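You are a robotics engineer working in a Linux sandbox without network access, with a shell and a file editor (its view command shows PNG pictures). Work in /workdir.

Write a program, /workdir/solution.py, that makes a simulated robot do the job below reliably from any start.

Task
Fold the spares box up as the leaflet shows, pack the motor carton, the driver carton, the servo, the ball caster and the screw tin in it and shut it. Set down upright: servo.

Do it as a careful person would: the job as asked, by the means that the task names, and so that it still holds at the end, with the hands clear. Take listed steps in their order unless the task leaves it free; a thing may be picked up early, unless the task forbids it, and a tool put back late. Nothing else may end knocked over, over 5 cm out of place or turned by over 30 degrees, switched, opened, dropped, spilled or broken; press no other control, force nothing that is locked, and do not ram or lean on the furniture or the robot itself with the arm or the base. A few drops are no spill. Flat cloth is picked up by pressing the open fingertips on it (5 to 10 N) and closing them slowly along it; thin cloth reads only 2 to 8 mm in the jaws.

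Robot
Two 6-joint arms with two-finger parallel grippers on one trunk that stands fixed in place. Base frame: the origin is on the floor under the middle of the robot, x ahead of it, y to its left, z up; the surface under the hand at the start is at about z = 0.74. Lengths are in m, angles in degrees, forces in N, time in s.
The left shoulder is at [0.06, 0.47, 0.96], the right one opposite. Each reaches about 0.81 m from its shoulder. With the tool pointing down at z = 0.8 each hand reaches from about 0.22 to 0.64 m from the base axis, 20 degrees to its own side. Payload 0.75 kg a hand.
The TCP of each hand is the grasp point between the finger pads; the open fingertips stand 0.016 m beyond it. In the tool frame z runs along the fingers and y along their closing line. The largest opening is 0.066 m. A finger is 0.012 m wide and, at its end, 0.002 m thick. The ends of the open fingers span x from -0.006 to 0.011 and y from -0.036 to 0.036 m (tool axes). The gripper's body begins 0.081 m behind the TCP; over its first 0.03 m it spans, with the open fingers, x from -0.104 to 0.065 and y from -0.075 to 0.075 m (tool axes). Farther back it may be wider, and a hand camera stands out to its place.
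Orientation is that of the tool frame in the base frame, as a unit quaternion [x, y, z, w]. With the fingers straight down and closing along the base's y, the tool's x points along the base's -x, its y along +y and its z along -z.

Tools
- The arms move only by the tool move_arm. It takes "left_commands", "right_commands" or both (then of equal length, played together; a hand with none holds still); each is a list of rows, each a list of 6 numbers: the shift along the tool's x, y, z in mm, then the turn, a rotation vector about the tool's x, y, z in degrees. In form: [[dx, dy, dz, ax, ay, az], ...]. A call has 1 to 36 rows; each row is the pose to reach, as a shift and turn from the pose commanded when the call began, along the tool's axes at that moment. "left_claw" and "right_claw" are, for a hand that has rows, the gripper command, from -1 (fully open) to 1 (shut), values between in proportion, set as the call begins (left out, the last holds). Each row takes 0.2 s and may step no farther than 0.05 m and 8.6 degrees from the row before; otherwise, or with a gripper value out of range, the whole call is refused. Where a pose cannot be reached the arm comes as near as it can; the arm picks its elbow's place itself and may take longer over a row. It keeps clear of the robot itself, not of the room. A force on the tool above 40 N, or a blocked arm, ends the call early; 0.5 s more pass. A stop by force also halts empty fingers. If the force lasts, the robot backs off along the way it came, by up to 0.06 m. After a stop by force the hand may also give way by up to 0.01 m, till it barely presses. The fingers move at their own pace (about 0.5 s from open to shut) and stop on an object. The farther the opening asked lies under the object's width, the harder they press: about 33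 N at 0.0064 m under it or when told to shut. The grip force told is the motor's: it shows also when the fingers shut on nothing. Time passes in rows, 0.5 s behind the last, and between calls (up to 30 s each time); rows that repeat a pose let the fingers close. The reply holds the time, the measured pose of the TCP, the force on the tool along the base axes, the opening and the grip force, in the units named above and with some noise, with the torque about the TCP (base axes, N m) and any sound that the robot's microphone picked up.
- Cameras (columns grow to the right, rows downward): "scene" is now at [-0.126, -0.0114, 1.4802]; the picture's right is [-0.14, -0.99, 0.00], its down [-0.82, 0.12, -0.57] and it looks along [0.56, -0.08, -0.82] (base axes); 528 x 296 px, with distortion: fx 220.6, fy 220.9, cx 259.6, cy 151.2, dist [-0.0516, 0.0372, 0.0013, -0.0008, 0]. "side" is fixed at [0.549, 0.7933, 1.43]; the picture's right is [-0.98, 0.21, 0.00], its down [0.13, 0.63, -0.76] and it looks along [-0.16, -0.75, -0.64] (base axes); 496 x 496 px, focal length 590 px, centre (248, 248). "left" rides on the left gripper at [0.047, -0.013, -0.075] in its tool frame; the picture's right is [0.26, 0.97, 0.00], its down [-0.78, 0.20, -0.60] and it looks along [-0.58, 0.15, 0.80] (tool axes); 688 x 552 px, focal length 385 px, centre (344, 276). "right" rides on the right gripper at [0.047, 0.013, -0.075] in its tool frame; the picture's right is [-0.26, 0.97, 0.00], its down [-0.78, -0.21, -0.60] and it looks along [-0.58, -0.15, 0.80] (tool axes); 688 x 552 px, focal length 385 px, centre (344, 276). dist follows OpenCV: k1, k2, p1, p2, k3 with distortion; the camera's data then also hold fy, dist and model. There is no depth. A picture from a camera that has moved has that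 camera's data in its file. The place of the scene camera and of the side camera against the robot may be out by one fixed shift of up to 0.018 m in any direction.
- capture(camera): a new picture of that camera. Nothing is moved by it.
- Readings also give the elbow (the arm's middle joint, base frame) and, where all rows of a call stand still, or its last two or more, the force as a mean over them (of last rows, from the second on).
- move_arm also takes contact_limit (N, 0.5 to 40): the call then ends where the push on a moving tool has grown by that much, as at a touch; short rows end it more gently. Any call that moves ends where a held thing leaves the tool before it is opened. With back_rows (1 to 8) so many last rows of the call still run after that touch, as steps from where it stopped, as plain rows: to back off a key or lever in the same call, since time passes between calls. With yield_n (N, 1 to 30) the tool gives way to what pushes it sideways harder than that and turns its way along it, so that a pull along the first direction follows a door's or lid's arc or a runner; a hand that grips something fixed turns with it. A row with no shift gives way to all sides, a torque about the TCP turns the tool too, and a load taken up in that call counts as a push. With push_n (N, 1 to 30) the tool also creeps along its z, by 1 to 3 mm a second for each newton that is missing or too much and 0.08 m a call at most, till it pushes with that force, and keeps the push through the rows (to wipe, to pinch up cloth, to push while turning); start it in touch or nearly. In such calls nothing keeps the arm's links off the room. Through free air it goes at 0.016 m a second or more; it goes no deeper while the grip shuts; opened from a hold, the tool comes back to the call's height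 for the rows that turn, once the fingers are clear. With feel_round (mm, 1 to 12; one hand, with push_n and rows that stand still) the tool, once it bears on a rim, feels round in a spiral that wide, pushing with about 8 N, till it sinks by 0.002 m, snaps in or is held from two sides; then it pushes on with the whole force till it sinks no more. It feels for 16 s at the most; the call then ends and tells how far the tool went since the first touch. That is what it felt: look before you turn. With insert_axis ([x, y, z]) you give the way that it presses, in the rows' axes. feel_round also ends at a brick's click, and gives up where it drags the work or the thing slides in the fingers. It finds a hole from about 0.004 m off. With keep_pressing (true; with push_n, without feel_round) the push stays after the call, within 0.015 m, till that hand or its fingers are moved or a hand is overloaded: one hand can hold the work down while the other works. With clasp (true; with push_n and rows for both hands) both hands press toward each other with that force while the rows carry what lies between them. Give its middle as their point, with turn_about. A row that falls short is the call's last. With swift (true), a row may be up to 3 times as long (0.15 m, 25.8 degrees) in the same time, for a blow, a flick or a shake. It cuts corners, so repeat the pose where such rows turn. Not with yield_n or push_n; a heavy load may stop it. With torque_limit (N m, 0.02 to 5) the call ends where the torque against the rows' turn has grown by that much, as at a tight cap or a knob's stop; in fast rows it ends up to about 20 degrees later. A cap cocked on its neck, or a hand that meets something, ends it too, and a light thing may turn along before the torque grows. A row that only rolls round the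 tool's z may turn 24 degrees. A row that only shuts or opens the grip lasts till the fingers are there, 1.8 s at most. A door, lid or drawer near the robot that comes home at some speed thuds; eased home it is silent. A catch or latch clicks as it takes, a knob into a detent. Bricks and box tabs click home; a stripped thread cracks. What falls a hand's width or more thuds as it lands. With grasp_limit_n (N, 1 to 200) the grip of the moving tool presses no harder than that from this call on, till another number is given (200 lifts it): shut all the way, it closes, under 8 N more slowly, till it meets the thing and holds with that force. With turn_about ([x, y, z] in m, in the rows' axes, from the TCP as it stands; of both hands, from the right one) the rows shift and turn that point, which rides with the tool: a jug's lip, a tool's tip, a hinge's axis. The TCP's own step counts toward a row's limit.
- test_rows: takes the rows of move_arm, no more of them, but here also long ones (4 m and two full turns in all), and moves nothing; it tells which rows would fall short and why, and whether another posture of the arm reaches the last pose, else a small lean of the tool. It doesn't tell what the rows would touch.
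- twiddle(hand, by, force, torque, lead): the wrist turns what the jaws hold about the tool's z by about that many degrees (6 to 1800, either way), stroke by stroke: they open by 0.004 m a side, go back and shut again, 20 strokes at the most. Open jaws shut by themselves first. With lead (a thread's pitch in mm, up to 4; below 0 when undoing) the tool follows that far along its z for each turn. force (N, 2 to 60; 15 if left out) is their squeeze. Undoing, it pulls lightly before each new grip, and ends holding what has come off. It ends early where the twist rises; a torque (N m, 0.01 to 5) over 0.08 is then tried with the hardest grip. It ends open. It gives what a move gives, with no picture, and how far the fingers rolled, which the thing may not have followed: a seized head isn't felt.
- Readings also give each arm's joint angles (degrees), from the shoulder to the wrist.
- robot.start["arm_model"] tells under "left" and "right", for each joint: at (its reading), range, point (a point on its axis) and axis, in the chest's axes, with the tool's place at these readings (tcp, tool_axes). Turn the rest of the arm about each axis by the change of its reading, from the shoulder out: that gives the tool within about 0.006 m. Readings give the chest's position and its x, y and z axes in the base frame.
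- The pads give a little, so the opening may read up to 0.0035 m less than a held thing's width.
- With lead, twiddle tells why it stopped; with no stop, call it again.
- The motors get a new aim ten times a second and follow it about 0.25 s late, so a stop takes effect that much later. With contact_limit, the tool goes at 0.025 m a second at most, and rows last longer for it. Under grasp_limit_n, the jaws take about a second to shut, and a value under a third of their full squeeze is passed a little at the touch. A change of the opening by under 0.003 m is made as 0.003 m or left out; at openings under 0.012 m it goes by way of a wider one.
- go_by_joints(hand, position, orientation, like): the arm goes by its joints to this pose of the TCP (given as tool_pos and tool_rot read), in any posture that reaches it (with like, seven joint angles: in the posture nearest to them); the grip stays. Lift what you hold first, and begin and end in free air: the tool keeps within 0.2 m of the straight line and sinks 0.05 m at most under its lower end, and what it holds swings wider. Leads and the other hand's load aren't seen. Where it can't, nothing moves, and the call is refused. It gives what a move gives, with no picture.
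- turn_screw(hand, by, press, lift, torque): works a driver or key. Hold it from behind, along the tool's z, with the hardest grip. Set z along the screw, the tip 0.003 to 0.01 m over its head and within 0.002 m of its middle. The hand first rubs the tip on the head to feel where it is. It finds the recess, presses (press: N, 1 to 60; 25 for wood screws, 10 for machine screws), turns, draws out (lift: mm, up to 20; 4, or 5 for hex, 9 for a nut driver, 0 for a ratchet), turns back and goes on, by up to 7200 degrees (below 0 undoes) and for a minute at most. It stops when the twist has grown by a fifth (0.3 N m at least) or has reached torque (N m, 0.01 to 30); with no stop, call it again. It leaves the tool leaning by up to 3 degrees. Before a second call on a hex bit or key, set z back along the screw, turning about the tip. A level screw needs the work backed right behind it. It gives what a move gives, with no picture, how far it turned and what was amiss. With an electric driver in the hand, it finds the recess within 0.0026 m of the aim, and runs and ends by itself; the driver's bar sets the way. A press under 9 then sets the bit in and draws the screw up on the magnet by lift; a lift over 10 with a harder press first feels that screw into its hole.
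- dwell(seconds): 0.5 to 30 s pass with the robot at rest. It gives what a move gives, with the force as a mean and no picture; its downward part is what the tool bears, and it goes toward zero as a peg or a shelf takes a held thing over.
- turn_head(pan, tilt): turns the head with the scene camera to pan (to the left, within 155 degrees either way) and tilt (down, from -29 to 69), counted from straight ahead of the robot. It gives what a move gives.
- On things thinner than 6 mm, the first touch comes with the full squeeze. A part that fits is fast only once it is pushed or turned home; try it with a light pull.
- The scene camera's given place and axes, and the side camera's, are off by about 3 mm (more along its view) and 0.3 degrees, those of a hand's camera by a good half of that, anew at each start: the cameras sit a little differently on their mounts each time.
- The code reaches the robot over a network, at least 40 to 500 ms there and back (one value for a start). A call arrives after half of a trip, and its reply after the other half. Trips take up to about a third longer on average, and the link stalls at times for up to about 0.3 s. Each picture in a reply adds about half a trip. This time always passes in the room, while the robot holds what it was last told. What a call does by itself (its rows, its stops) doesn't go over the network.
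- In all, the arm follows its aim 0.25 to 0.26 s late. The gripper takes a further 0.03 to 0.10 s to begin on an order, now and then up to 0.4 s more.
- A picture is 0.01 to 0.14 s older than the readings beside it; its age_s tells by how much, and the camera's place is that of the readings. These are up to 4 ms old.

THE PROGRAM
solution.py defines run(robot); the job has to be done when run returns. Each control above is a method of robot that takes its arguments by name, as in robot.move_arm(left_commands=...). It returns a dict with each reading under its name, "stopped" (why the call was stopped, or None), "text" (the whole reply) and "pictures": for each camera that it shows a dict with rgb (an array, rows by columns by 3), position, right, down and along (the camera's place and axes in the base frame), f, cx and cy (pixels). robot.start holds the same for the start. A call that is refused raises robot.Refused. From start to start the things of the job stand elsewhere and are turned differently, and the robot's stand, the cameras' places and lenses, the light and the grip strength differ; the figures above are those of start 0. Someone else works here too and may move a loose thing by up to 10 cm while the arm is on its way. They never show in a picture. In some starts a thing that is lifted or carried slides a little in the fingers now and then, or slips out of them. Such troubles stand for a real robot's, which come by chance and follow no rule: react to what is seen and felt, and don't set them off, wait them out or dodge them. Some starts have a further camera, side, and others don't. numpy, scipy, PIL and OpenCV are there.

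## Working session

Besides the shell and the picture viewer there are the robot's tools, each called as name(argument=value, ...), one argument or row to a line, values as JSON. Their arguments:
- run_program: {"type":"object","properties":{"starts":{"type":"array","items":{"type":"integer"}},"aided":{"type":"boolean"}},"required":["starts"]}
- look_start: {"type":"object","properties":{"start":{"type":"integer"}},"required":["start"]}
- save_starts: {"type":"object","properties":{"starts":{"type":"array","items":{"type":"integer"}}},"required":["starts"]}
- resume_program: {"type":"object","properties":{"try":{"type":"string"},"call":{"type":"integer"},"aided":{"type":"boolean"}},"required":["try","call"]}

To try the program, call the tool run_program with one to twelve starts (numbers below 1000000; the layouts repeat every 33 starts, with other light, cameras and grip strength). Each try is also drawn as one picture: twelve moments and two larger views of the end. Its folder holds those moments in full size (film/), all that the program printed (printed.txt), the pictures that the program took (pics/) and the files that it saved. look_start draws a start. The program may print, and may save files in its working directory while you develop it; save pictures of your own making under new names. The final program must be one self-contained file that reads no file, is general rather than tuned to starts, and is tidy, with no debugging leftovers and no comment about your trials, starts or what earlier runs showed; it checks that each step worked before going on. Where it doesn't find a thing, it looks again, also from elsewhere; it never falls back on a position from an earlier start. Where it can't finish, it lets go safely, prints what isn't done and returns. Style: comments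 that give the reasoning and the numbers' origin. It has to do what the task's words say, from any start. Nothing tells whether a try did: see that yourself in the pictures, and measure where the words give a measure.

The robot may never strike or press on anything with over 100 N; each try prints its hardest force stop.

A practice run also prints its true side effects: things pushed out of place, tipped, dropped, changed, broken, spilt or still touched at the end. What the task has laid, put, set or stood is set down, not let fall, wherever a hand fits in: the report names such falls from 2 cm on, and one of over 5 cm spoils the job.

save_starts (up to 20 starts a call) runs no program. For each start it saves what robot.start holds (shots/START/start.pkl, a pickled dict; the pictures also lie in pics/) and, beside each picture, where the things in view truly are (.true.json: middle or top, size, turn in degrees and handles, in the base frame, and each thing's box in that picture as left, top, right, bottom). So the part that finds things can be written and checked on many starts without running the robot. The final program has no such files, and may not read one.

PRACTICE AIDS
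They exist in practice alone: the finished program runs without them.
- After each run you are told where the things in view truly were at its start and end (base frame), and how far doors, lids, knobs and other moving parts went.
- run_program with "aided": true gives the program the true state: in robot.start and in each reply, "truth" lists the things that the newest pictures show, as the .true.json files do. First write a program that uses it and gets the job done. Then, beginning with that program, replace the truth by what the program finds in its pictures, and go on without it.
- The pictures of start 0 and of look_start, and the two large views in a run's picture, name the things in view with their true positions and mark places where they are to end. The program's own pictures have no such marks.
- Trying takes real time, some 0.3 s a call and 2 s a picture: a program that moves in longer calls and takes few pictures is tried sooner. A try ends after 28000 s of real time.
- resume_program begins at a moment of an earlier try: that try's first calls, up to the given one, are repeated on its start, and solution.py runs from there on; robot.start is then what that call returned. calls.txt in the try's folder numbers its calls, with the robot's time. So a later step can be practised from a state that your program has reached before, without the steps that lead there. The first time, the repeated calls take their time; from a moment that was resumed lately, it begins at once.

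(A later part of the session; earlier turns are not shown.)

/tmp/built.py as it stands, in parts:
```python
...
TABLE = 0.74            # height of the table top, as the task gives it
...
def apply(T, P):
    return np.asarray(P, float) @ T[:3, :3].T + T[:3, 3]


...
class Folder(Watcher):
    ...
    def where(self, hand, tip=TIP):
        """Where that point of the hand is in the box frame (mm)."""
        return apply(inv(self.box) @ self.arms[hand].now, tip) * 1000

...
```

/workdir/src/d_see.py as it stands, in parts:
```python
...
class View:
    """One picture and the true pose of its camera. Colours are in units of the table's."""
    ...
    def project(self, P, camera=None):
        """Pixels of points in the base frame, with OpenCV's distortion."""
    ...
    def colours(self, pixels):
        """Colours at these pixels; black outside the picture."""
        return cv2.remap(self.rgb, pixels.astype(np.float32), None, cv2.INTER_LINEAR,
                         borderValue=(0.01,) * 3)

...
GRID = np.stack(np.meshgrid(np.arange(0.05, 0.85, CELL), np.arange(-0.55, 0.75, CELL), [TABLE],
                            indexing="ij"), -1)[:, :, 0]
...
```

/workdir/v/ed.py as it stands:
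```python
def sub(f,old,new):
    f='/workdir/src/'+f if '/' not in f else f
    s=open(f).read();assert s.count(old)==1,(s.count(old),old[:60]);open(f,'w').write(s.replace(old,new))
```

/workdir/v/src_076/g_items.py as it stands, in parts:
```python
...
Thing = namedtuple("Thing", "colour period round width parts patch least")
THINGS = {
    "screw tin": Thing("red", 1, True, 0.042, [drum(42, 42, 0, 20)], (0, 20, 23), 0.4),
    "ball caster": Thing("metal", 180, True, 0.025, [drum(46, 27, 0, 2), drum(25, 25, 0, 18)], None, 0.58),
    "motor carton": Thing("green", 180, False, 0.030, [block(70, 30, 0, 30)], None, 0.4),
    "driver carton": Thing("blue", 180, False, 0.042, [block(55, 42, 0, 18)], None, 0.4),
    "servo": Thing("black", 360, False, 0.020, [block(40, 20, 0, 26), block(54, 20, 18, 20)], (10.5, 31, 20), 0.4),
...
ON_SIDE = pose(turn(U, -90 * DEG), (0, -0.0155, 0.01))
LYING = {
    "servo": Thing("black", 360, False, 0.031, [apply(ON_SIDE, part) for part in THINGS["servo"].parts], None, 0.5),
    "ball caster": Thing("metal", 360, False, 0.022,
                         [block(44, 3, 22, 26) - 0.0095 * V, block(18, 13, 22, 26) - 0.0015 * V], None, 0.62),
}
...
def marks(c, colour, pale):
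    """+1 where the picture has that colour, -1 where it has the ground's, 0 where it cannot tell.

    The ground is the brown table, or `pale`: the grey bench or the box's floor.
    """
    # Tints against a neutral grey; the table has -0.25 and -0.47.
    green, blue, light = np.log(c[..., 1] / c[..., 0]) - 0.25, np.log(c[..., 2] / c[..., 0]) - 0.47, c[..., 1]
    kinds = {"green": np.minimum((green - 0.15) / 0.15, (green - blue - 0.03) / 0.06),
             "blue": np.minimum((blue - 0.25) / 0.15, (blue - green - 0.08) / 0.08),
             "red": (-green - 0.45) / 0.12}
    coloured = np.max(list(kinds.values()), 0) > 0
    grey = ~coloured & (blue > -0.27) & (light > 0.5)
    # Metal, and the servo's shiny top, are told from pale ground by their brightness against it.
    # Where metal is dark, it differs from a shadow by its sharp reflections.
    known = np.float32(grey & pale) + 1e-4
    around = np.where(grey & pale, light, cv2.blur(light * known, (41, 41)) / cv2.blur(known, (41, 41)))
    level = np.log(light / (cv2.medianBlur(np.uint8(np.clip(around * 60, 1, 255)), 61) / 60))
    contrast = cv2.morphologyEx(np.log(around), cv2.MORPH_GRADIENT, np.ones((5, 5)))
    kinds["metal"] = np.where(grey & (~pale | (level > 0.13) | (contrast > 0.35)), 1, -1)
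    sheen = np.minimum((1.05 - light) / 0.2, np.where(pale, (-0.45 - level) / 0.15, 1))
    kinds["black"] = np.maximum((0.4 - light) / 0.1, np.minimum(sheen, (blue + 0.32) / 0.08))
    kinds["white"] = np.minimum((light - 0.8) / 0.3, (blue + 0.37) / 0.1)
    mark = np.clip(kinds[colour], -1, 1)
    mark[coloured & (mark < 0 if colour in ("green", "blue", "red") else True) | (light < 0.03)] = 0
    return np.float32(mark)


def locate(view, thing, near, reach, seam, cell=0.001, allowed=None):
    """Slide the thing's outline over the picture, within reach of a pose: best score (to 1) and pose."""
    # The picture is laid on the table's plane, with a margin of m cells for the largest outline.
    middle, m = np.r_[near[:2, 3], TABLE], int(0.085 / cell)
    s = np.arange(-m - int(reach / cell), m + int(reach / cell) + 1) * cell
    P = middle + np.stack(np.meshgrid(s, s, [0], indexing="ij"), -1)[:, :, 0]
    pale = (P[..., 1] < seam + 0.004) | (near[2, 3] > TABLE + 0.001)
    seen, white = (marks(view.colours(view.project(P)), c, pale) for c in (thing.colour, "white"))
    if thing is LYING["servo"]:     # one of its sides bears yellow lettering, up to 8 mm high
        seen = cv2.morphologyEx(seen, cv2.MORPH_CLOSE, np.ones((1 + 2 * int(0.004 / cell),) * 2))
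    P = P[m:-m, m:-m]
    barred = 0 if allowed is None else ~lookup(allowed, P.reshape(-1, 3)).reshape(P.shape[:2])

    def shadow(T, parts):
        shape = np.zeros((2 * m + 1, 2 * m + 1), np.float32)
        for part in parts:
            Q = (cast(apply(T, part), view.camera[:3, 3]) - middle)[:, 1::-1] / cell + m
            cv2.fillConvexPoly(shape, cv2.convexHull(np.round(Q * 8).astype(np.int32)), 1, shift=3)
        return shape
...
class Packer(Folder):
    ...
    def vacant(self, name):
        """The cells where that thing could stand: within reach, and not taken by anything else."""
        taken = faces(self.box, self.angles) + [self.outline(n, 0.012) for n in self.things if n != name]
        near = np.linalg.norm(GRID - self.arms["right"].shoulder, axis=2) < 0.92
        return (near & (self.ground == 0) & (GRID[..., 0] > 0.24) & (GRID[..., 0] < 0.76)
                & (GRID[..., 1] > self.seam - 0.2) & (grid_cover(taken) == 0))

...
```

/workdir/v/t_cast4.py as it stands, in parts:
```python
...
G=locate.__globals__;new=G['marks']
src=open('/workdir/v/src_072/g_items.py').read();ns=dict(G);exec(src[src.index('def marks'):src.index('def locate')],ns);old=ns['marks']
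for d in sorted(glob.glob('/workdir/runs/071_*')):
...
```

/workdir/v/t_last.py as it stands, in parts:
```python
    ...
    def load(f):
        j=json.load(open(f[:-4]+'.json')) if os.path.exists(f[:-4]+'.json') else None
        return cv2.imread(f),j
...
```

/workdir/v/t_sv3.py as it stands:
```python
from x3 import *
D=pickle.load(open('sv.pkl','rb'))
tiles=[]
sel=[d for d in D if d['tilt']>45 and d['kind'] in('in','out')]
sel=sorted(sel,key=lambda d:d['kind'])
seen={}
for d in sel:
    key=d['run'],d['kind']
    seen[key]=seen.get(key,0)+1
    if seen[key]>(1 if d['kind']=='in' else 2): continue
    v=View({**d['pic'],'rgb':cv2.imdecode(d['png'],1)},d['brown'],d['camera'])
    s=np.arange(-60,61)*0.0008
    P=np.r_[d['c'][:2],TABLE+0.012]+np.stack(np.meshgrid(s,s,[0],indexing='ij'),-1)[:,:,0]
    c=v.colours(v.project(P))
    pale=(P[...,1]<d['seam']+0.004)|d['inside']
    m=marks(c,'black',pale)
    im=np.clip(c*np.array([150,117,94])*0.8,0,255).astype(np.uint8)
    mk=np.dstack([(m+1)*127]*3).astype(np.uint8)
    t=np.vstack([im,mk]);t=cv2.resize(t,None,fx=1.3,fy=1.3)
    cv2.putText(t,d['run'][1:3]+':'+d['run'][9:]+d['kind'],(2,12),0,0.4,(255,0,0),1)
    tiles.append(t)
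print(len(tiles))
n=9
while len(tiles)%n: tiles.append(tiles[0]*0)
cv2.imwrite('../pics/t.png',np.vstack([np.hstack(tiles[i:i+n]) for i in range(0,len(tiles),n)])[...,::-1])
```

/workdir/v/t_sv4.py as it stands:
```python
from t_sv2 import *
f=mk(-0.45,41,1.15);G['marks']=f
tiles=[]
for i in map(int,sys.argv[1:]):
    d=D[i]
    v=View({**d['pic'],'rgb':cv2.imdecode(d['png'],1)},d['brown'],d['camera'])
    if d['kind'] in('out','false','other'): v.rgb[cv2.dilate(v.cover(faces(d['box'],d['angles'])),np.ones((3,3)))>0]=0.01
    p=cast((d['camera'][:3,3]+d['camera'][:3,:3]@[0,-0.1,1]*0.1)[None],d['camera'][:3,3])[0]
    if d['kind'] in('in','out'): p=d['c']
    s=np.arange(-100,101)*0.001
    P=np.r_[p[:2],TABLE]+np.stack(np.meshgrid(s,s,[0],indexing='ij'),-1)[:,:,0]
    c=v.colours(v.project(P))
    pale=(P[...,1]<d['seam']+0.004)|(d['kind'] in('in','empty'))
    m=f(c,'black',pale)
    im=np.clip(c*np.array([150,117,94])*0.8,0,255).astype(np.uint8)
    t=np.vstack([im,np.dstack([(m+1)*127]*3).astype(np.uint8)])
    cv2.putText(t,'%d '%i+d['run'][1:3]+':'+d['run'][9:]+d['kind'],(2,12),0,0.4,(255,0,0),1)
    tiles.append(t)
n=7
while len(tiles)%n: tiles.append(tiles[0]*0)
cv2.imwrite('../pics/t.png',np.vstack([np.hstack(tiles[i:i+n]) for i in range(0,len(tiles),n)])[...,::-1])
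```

View /workdir/pics/t.png

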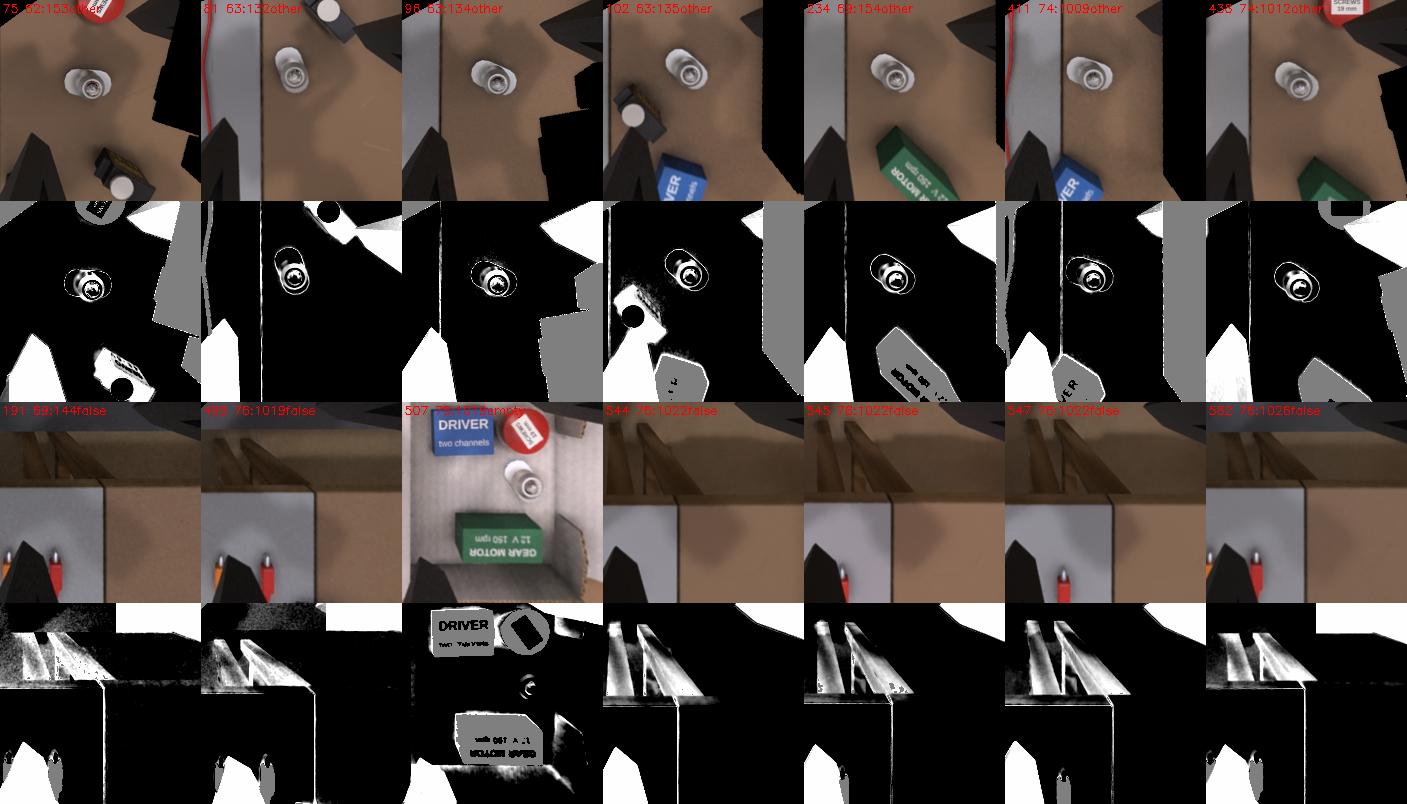

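```bash
cd /workdir/v; cat > e.py <<'EOF'
from ed import sub
sub('g_items.py','''    level = np.log(light / (cv2.medianBlur(np.uint8(np.clip(around * 60, 1, 255)), 61) / 60))
    contrast = cv2.morphologyEx(np.log(around), cv2.MORPH_GRADIENT, np.ones((5, 5)))
    kinds["metal"] = np.where(grey & (~pale | (level > 0.13) | (contrast > 0.35)), 1, -1)
    sheen = np.minimum((1.05 - light) / 0.2, np.where(pale, (-0.45 - level) / 0.15, 1))
    kinds["black"] = np.maximum((0.4 - light) / 0.1, np.minimum(sheen, (blue + 0.32) / 0.08))
''','''    ground = np.uint8(np.clip(around * 60, 1, 255))
    bright = np.log(light * 60 / cv2.medianBlur(ground, 61)) > 0.13
    contrast = cv2.morphologyEx(np.log(around), cv2.MORPH_GRADIENT, np.ones((5, 5)))
    kinds["metal"] = np.where(grey & (~pale | bright | (contrast > 0.35)), 1, -1)
    dip = np.log(cv2.morphologyEx(cv2.medianBlur(ground, 15), cv2.MORPH_CLOSE, np.ones((41, 41))) / 60 / light)
    sheen = np.minimum.reduce([(1.15 - light) / 0.2, np.where(pale, (dip - 0.45) / 0.15, 1), (blue + 0.32) / 0.08])
    # One of the servo's sides bears yellow lettering.
    yellow = np.where(cv2.dilate(np.uint8((green - blue > 0.5) & (green > -0.3)), np.ones((3, 3))), 1, -1)
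    kinds["black"] = np.maximum.reduce([(0.4 - light) / 0.1, sheen, yellow])
''')
sub('g_items.py','''    if thing is LYING["servo"]:     # one of its sides bears yellow lettering, up to 8 mm high
        seen = cv2.morphologyEx(seen, cv2.MORPH_CLOSE, np.ones((1 + 2 * int(0.004 / cell),) * 2))
''','')
sub('g_items.py','''(GRID[..., 0] > 0.24) & (GRID[..., 0] < 0.76)''','''(GRID[..., 0] > self.edge) & (GRID[..., 0] < 0.76)''')
EOF
python e.py; grep -n "self.edge" ../src/e_watch.py; sed -i 's/f=mk(-0.45,41,1.15);G\[.marks.\]=f/f=marks/' t_sv4.py; python t_sv2.py; python t_sv3.py
```

```text
43:        self.edge = self.seam = None    # x of the table's near edge; y where it meets the grey bench
266:        self.edge = x[np.argmax(wood[:, y[0] >= self.seam].mean(1) > 0.3), 0]
  neg 93 063_start134 112 false 0.6 0.43
  neg 94 063_start134 115 false 0.49 0.41
  neg 106 063_start136 109 false 0.55 0.43
  neg 189 069_start144 813 false 0.61 0.43
  neg 190 069_start144 817 false 0.47 0.4
  neg 191 069_start144 820 false 0.38 0.45
  neg 245 071_start155 105 false 0.51 0.37
  neg 247 071_start155 634 false 0.49 0.36
  neg 255 071_start156 107 false 0.49 0.36
  neg 256 071_start156 577 false 0.49 0.35
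  neg 308 071_start161 100 false 0.51 0.3
  neg 310 071_start161 124 false 0.53 0.32
  neg 311 071_start161 147 false 0.56 0.33
  neg 326 071_start165 563 false 0.47 0.37
  neg 327 071_start165 606 false 0.47 0.37
  neg 345 071_start167 109 false 0.52 0.36
  neg 347 071_start167 589 false 0.51 0.31
  neg 350 071_start167 780 false 0.53 0.3
  neg 360 072_start134 112 false 0.61 0.42
  neg 361 072_start134 115 false 0.5 0.41
  neg 407 074_start1009 114 false 0.59 0.43
  neg 419 074_start1009 863 false 0.58 0.43
  neg 420 074_start1009 866 false 0.53 0.37
  neg 480 076_start1017 797 false 0.61 0.44
  neg 496 076_start1019 101 false 0.61 0.44
  neg 497 076_start1019 104 false 0.53 0.38
  neg 498 076_start1019 107 false 0.44 0.47
  neg 509 076_start1019 1021 false 0.62 0.45
  neg 544 076_start1022 783 false 0.32 0.55
  neg 545 076_start1022 787 false 0.31 0.49
  neg 547 076_start1022 798 false 0.36 0.51
  neg 568 076_start1025 757 false 0.6 0.45
  neg 570 076_start1025 763 false 0.47 0.39
  neg 580 076_start1026 769 false 0.63 0.42
  neg 581 076_start1026 773 false 0.46 0.38
  neg 582 076_start1026 776 false 0.39 0.48
  neg 592 076_start1027 759 false 0.6 0.42
  neg 594 076_start1027 766 false 0.47 0.4
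  neg 606 076_start1028 799 false 0.59 0.44
[]
  ('bench', False, 'err') 25 [1.   2.   3.   3.61 4.47]
  ('bench', False, 'ly') 25 [0.47 0.51 0.57 0.62 0.63]
  ('bench', False, 'ly-up') 25 [-0.31 -0.3  -0.26 -0.19 -0.19]
  ('bench', False, 'up') 25 [0.66 0.76 0.84 0.88 0.89]
  ('bench', True, 'err') 19 [1.41 2.07 3.16 4.19 6.32]
  ('bench', True, 'ly') 19 [0.61 0.69 0.81 0.86 0.93]
  ('bench', True, 'ly-up') 19 [0.06 0.24 0.43 0.44 0.46]
  ('bench', True, 'up') 19 [0.26 0.32 0.38 0.58 0.72]
  ('empty', False, 'ly') 43 [0.24 0.29 0.37 0.4  0.42]
  ('empty', False, 'up') 43 [0.27 0.29 0.32 0.38 0.41]
  ('false', False, 'ly') 67 [-1.    0.04  0.36  0.45  0.55]
  ('false', False, 'up') 67 [-1.2   0.05  0.45  0.6   0.63]
  ('in', False, 'err') 52 [0.   1.   1.41 2.24 3.61]
  ('in', False, 'ly') 52 [0.41 0.45 0.53 0.66 0.69]
  ('in', False, 'ly-up') 52 [-0.29 -0.26 -0.23 -0.2  -0.16]
  ('in', False, 'up') 52 [0.6  0.7  0.76 0.86 0.9 ]
  ('in', True, 'err') 16 [0.   0.   1.   1.41 2.  ]
  ('in', True, 'ly') 16 [0.45 0.51 0.78 0.85 0.87]
  ('in', True, 'ly-up') 16 [0.24 0.24 0.32 0.43 0.43]
  ('in', True, 'up') 16 [0.17 0.2  0.39 0.6  0.6 ]
  ('other', False, 'ly') 47 [0.14 0.19 0.24 0.31 0.33]
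  ('other', False, 'up') 47 [0.07 0.09 0.16 0.24 0.26]
  ('table', False, 'err') 49 [0.   1.   2.   3.61 4.12]
  ('table', False, 'ly') 49 [0.32 0.45 0.57 0.65 0.68]
  ('table', False, 'ly-up') 49 [-0.4  -0.35 -0.27 -0.23 -0.13]
  ('table', False, 'up') 49 [0.45 0.77 0.87 0.9  0.92]
  ('table', True, 'err') 18 [0.   1.   1.71 2.24 2.24]
  ('table', True, 'ly') 18 [0.77 0.79 0.84 0.88 0.89]
  ('table', True, 'ly-up') 18 [0.36 0.36 0.43 0.47 0.49]
  ('table', True, 'up') 18 [0.34 0.37 0.39 0.49 0.51]
42
```

View /workdir/pics/t.png

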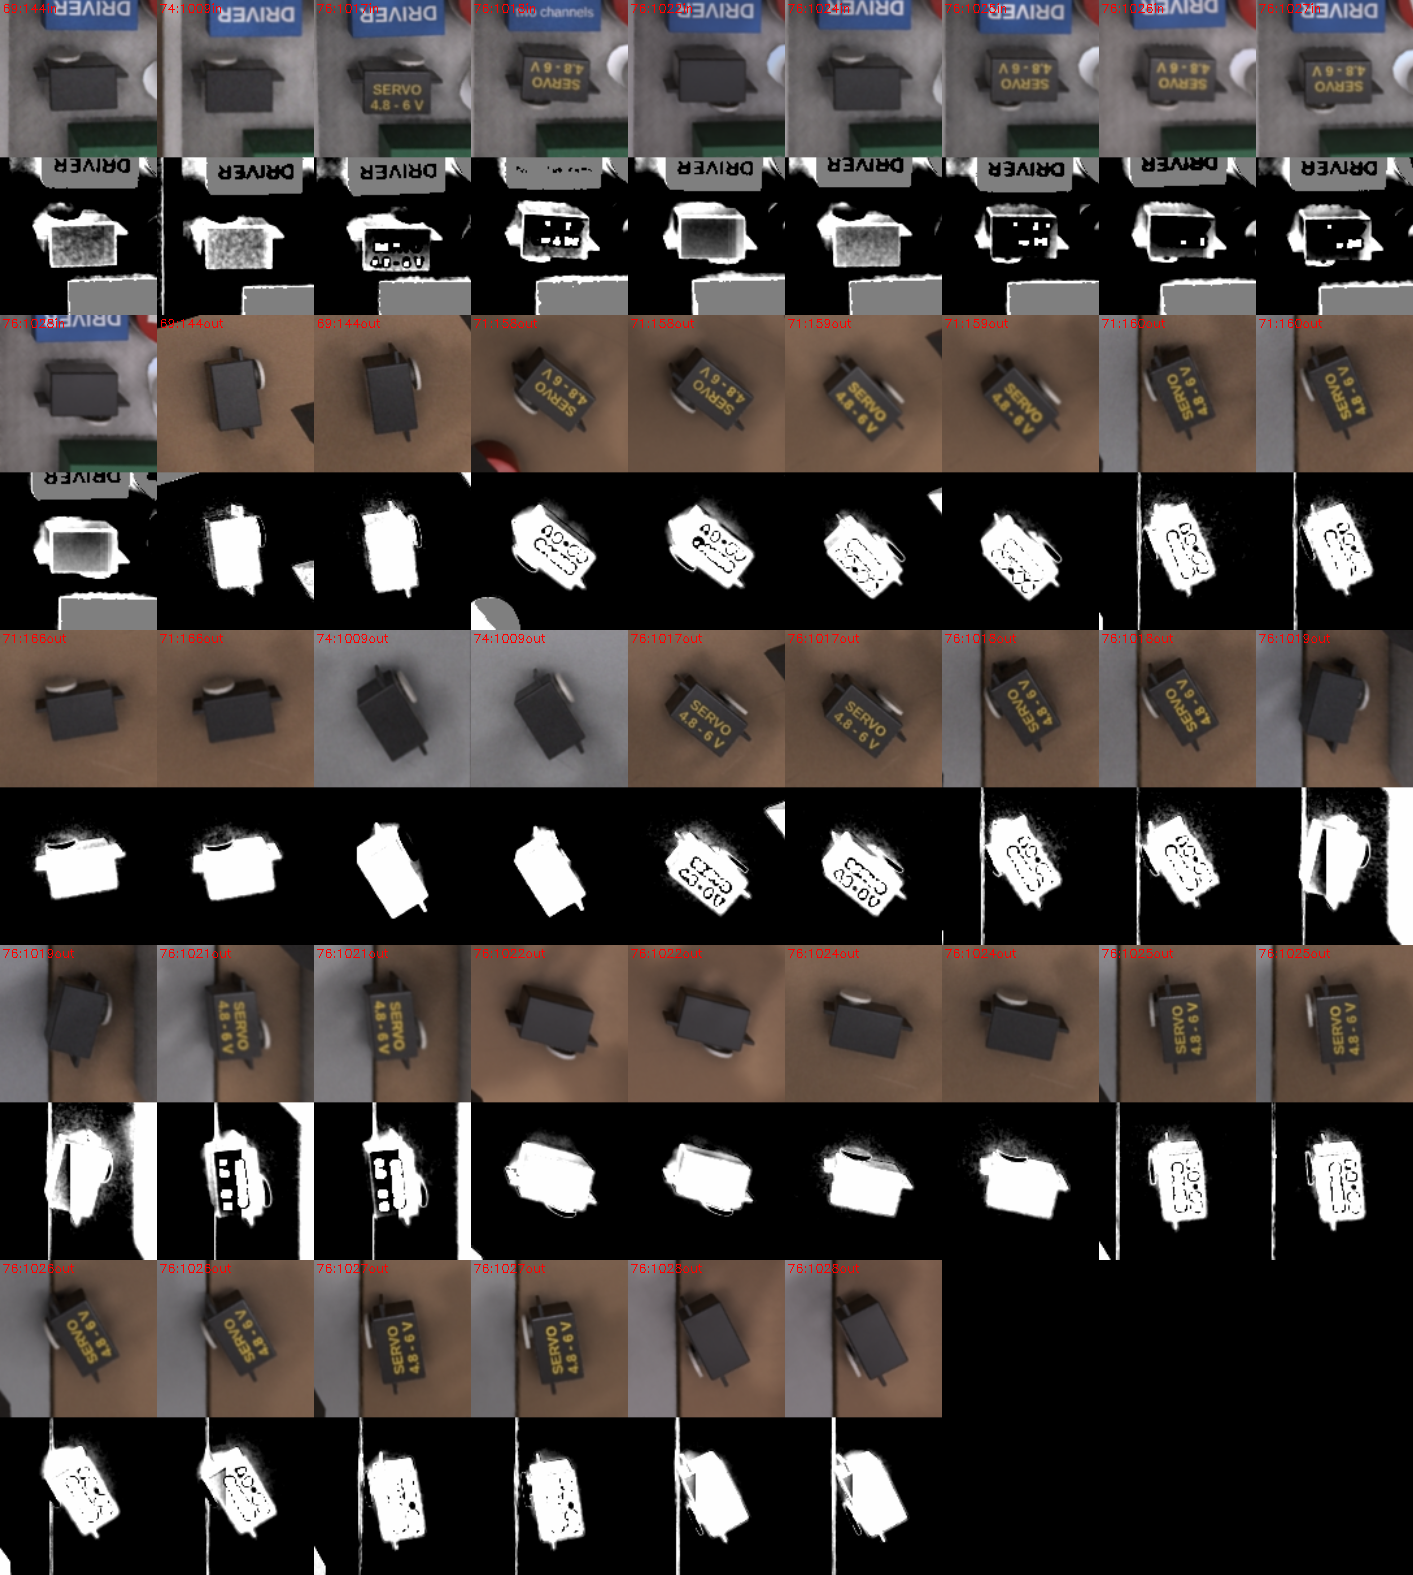

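```bash
cd /workdir/v; cat > t_sv5.py <<'EOF'
from x3 import *
D=pickle.load(open('sv.pkl','rb'))
for i,d in enumerate(D):
    if d['tilt']<45 or d['kind'] not in('in','out') or d['kind']=='out' and d['c'][1]>d['seam']+0.012: continue
    v=View({**d['pic'],'rgb':cv2.imdecode(d['png'],1)},d['brown'],d['camera'])
    s=np.arange(-60,61)*0.001
    P=np.r_[d['c'][:2],TABLE+0.02]+np.stack(np.meshgrid(s,s,[0],indexing='ij'),-1)[:,:,0]
    c=v.colours(v.project(P));green, blue, light = np.log(c[..., 1] / c[..., 0]) - 0.25, np.log(c[..., 2] / c[..., 0]) - 0.47, c[..., 1]
    f=np.s_[53:68,53:68]
    g=(abs(blue)<0.2)&(light>0.9)
    print(i,d['run'],d['kind'],'face',np.percentile(light[f],[10,50,90]).round(2),'blue',np.percentile(blue[f],[10,50,90]).round(2),'g-b',np.percentile((green-blue)[f],[10,50,90]).round(2),'ground',np.percentile(light[g],[30,50,80]).round(2))
EOF
python t_sv5.py; python t_sv4.py 93 94 106 245 308 326 480
```

```text
188 069_start144 in face [0.61 0.63 0.65] blue [0.01 0.03 0.05] g-b [-0.07 -0.05 -0.03] ground [1.09 1.22 1.52]
414 074_start1009 out face [0.38 0.4  0.42] blue [-0.03 -0.    0.03] g-b [-0.06 -0.04 -0.01] ground [1.25 1.29 1.37]
415 074_start1009 out face [0.43 0.45 0.47] blue [-0.02  0.01  0.04] g-b [-0.07 -0.05 -0.02] ground [1.24 1.31 1.47]
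416 074_start1009 in face [0.55 0.58 0.6 ] blue [0.   0.02 0.05] g-b [-0.08 -0.06 -0.03] ground [1.14 1.34 1.61]
417 074_start1009 in face [0.56 0.59 0.6 ] blue [-0.01  0.01  0.03] g-b [-0.07 -0.05 -0.03] ground [1.14 1.35 1.62]
421 074_start1009 in face [0.58 0.6  0.62] blue [0.   0.03 0.05] g-b [-0.08 -0.05 -0.03] ground [1.13 1.31 1.58]
479 076_start1017 in face [0.65 0.72 1.22] blue [-0.51 -0.17  0.04] g-b [-0.06  0.09  0.38] ground [1.08 1.18 1.5 ]
491 076_start1018 in face [0.6  0.73 1.29] blue [-0.58 -0.23  0.01] g-b [-0.05  0.14  0.43] ground [1.12 1.22 1.5 ]
504 076_start1019 out face [0.51 0.52 0.54] blue [0.03 0.05 0.06] g-b [-0.09 -0.06 -0.04] ground [1.13 1.22 1.28]
505 076_start1019 out face [0.48 0.49 0.51] blue [0.01 0.03 0.05] g-b [-0.08 -0.06 -0.04] ground [1.16 1.25 1.4 ]
506 076_start1019 out face [0.6  0.63 0.66] blue [-0.03  0.02  0.04] g-b [-0.06 -0.05 -0.01] ground [1.16 1.24 1.37]
526 076_start1021 out face [0.56 0.74 1.29] blue [-0.78 -0.45 -0.02] g-b [-0.02  0.31  0.62] ground [1.17 1.26 1.33]
527 076_start1021 out face [0.57 0.78 1.34] blue [-0.82 -0.5  -0.03] g-b [-0.02  0.36  0.64] ground [1.16 1.24 1.32]
528 076_start1021 out face [0.52 0.77 1.33] blue [-0.94 -0.56 -0.02] g-b [-0.02  0.41  0.76] ground [1.13 1.2  1.35]
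543 076_start1022 in face [0.57 0.59 0.61] blue [0.03 0.04 0.05] g-b [-0.08 -0.07 -0.07] ground [1.05 1.14 1.4 ]
546 076_start1022 in face [0.57 0.59 0.61] blue [0.03 0.04 0.04] g-b [-0.08 -0.07 -0.07] ground [1.05 1.14 1.41]
548 076_start1022 in face [0.59 0.61 0.62] blue [0.03 0.04 0.05] g-b [-0.08 -0.07 -0.07] ground [1.06 1.14 1.42]
555 076_start1024 in face [0.58 0.61 0.63] blue [0.02 0.03 0.05] g-b [-0.07 -0.05 -0.04] ground [1.11 1.2  1.54]
567 076_start1025 in face [0.65 0.77 1.28] blue [-0.57 -0.28  0.  ] g-b [-0.04  0.18  0.43] ground [1.06 1.17 1.49]
577 076_start1026 out face [0.47 0.57 1.26] blue [-0.9  -0.44 -0.01] g-b [-0.04  0.31  0.73] ground [1.14 1.18 1.28]
578 076_start1026 out face [0.51 0.6  1.31] blue [-0.87 -0.37 -0.  ] g-b [-0.05  0.26  0.69] ground [1.15 1.2  1.27]
579 076_start1026 in face [0.68 0.84 1.31] blue [-0.56 -0.26 -0.  ] g-b [-0.05  0.15  0.41] ground [1.2  1.29 1.56]
591 076_start1027 in face [0.66 0.87 1.32] blue [-0.57 -0.33 -0.01] g-b [-0.03  0.22  0.43] ground [1.14 1.25 1.51]
601 076_start1028 out face [0.6  0.62 0.63] blue [-0.03 -0.02 -0.01] g-b [-0.05 -0.05 -0.04] ground [1.21 1.25 1.32]
602 076_start1028 out face [0.61 0.63 0.65] blue [-0.02 -0.01 -0.01] g-b [-0.06 -0.05 -0.05] ground [1.19 1.25 1.31]
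603 076_start1028 in face [0.62 0.64 0.68] blue [0.   0.01 0.02] g-b [-0.06 -0.06 -0.05] ground [1.15 1.25 1.54]
604 076_start1028 in face [0.63 0.66 0.69] blue [-0.01 -0.01 -0.  ] g-b [-0.06 -0.05 -0.05] ground [1.15 1.25 1.55]
608 076_start1028 in face [0.64 0.67 0.7 ] blue [0.01 0.01 0.02] g-b [-0.06 -0.06 -0.05] ground [1.14 1.24 1.53]
```

View /workdir/pics/t.png

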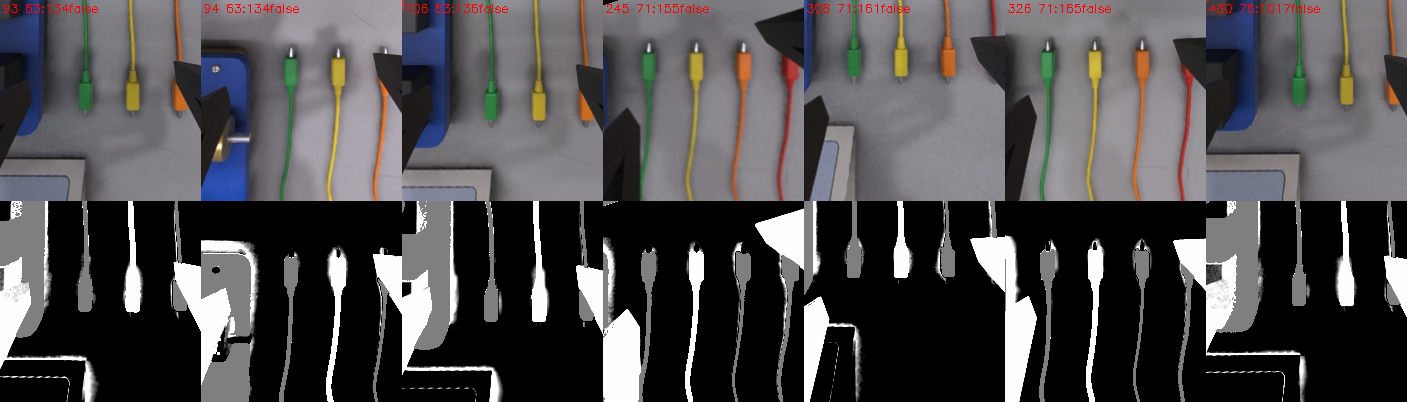

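```bash
cd /workdir/v; cat > e.py <<'EOF'
from ed import sub
sub('g_items.py','''    sheen = np.minimum.reduce([(1.15 - light) / 0.2, np.where(pale, (dip - 0.45) / 0.15, 1), (blue + 0.32) / 0.08])
    # One of the servo's sides bears yellow lettering.
    yellow = np.where(cv2.dilate(np.uint8((green - blue > 0.5) & (green > -0.3)), np.ones((3, 3))), 1, -1)
    kinds["black"] = np.maximum.reduce([(0.4 - light) / 0.1, sheen, yellow])
''','''    sheen = np.minimum.reduce([(1.05 - light) / 0.2, np.where(pale, (dip - 0.35) / 0.12, 1), (blue + 0.32) / 0.08])
    kinds["black"] = np.maximum((0.4 - light) / 0.1, sheen)
    # One of the servo's sides bears yellow lettering.
    yellow = cv2.dilate(np.uint8((green - blue > 0.25) & (green > -0.25) & (blue < -0.35)), np.ones((3, 3)))
    kinds["lettered"] = np.where(yellow & ((green > -0.18) | (blue < -0.7)), 1, kinds["black"])
''')
sub('g_items.py','''Thing("black", 360, False, 0.031, [apply(ON_SIDE, part) for part in THINGS["servo"].parts], None, 0.5),''','''Thing("lettered", 360, False, 0.031, [apply(ON_SIDE, P) for P in THINGS["servo"].parts], None, 0.56),''')
EOF
python e.py; sed -i "s/m=marks(c,'black',pale)/m=marks(c,'lettered',pale)/" t_sv3.py; python t_sv2.py & python t_sv3.py; wait
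```

```text
42
  neg 93 063_start134 112 false 0.3 0.5
  neg 94 063_start134 115 false 0.21 0.47
  neg 106 063_start136 109 false 0.32 0.5
  neg 189 069_start144 813 false 0.26 0.5
  neg 190 069_start144 817 false 0.2 0.46
  neg 360 072_start134 112 false 0.27 0.49
  neg 361 072_start134 115 false 0.21 0.48
  neg 407 074_start1009 114 false 0.28 0.5
  neg 419 074_start1009 863 false 0.3 0.5
  neg 480 076_start1017 797 false 0.28 0.52
  neg 496 076_start1019 101 false 0.29 0.53
  neg 498 076_start1019 107 false 0.43 0.46
  neg 509 076_start1019 1021 false 0.3 0.53
  neg 544 076_start1022 783 false 0.32 0.54
  neg 545 076_start1022 787 false 0.31 0.49
  neg 547 076_start1022 798 false 0.36 0.52
  neg 568 076_start1025 757 false 0.29 0.52
  neg 570 076_start1025 763 false 0.2 0.46
  neg 580 076_start1026 769 false 0.27 0.49
  neg 582 076_start1026 776 false 0.38 0.48
  neg 592 076_start1027 759 false 0.23 0.48
  neg 606 076_start1028 799 false 0.29 0.51
[]
  ('bench', False, 'err') 25 [1.   2.   3.   3.61 4.47]
  ('bench', False, 'ly') 25 [0.5  0.51 0.58 0.63 0.65]
  ('bench', False, 'ly-up') 25 [-0.32 -0.3  -0.26 -0.19 -0.17]
  ('bench', False, 'up') 25 [0.79 0.79 0.84 0.88 0.89]
  ('bench', True, 'err') 19 [1.41 2.07 3.16 4.19 6.32]
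  ('bench', True, 'ly') 19 [0.74 0.8  0.85 0.87 0.93]
  ('bench', True, 'ly-up') 19 [0.15 0.26 0.54 0.67 0.7 ]
  ('bench', True, 'up') 19 [0.13 0.15 0.26 0.63 0.69]
  ('empty', False, 'ly') 43 [0.25 0.29 0.37 0.41 0.44]
  ('empty', False, 'up') 43 [0.27 0.31 0.34 0.39 0.45]
  ('false', False, 'ly') 67 [-1.    0.04  0.4   0.51  0.54]
  ('false', False, 'up') 67 [-1.2   0.05  0.28  0.36  0.43]
  ('in', False, 'err') 52 [0.   1.   1.41 2.77 3.61]
  ('in', False, 'ly') 52 [0.43 0.45 0.53 0.67 0.7 ]
  ('in', False, 'ly-up') 52 [-0.3  -0.26 -0.22 -0.16 -0.12]
  ('in', False, 'up') 52 [0.56 0.69 0.77 0.84 0.9 ]
  ('in', True, 'err') 16 [0.   1.   1.   1.71 2.  ]
  ('in', True, 'ly') 16 [0.68 0.77 0.84 0.89 0.9 ]
  ('in', True, 'ly-up') 16 [0.23 0.24 0.41 0.52 0.55]
  ('in', True, 'up') 16 [0.22 0.26 0.44 0.6  0.61]
  ('other', False, 'ly') 47 [0.11 0.15 0.23 0.31 0.33]
  ('other', False, 'up') 47 [0.07 0.09 0.15 0.24 0.26]
  ('table', False, 'err') 49 [0.   1.   1.41 3.61 4.12]
  ('table', False, 'ly') 49 [0.31 0.44 0.54 0.63 0.68]
  ('table', False, 'ly-up') 49 [-0.4  -0.36 -0.25 -0.2  -0.13]
  ('table', False, 'up') 49 [0.45 0.72 0.84 0.88 0.91]
  ('table', True, 'err') 18 [0.   1.   1.71 2.24 2.24]
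  ('table', True, 'ly') 18 [0.82 0.84 0.87 0.89 0.89]
  ('table', True, 'ly-up') 18 [0.36 0.37 0.53 0.7  0.73]
  ('table', True, 'up') 18 [0.16 0.17 0.32 0.49 0.51]
```

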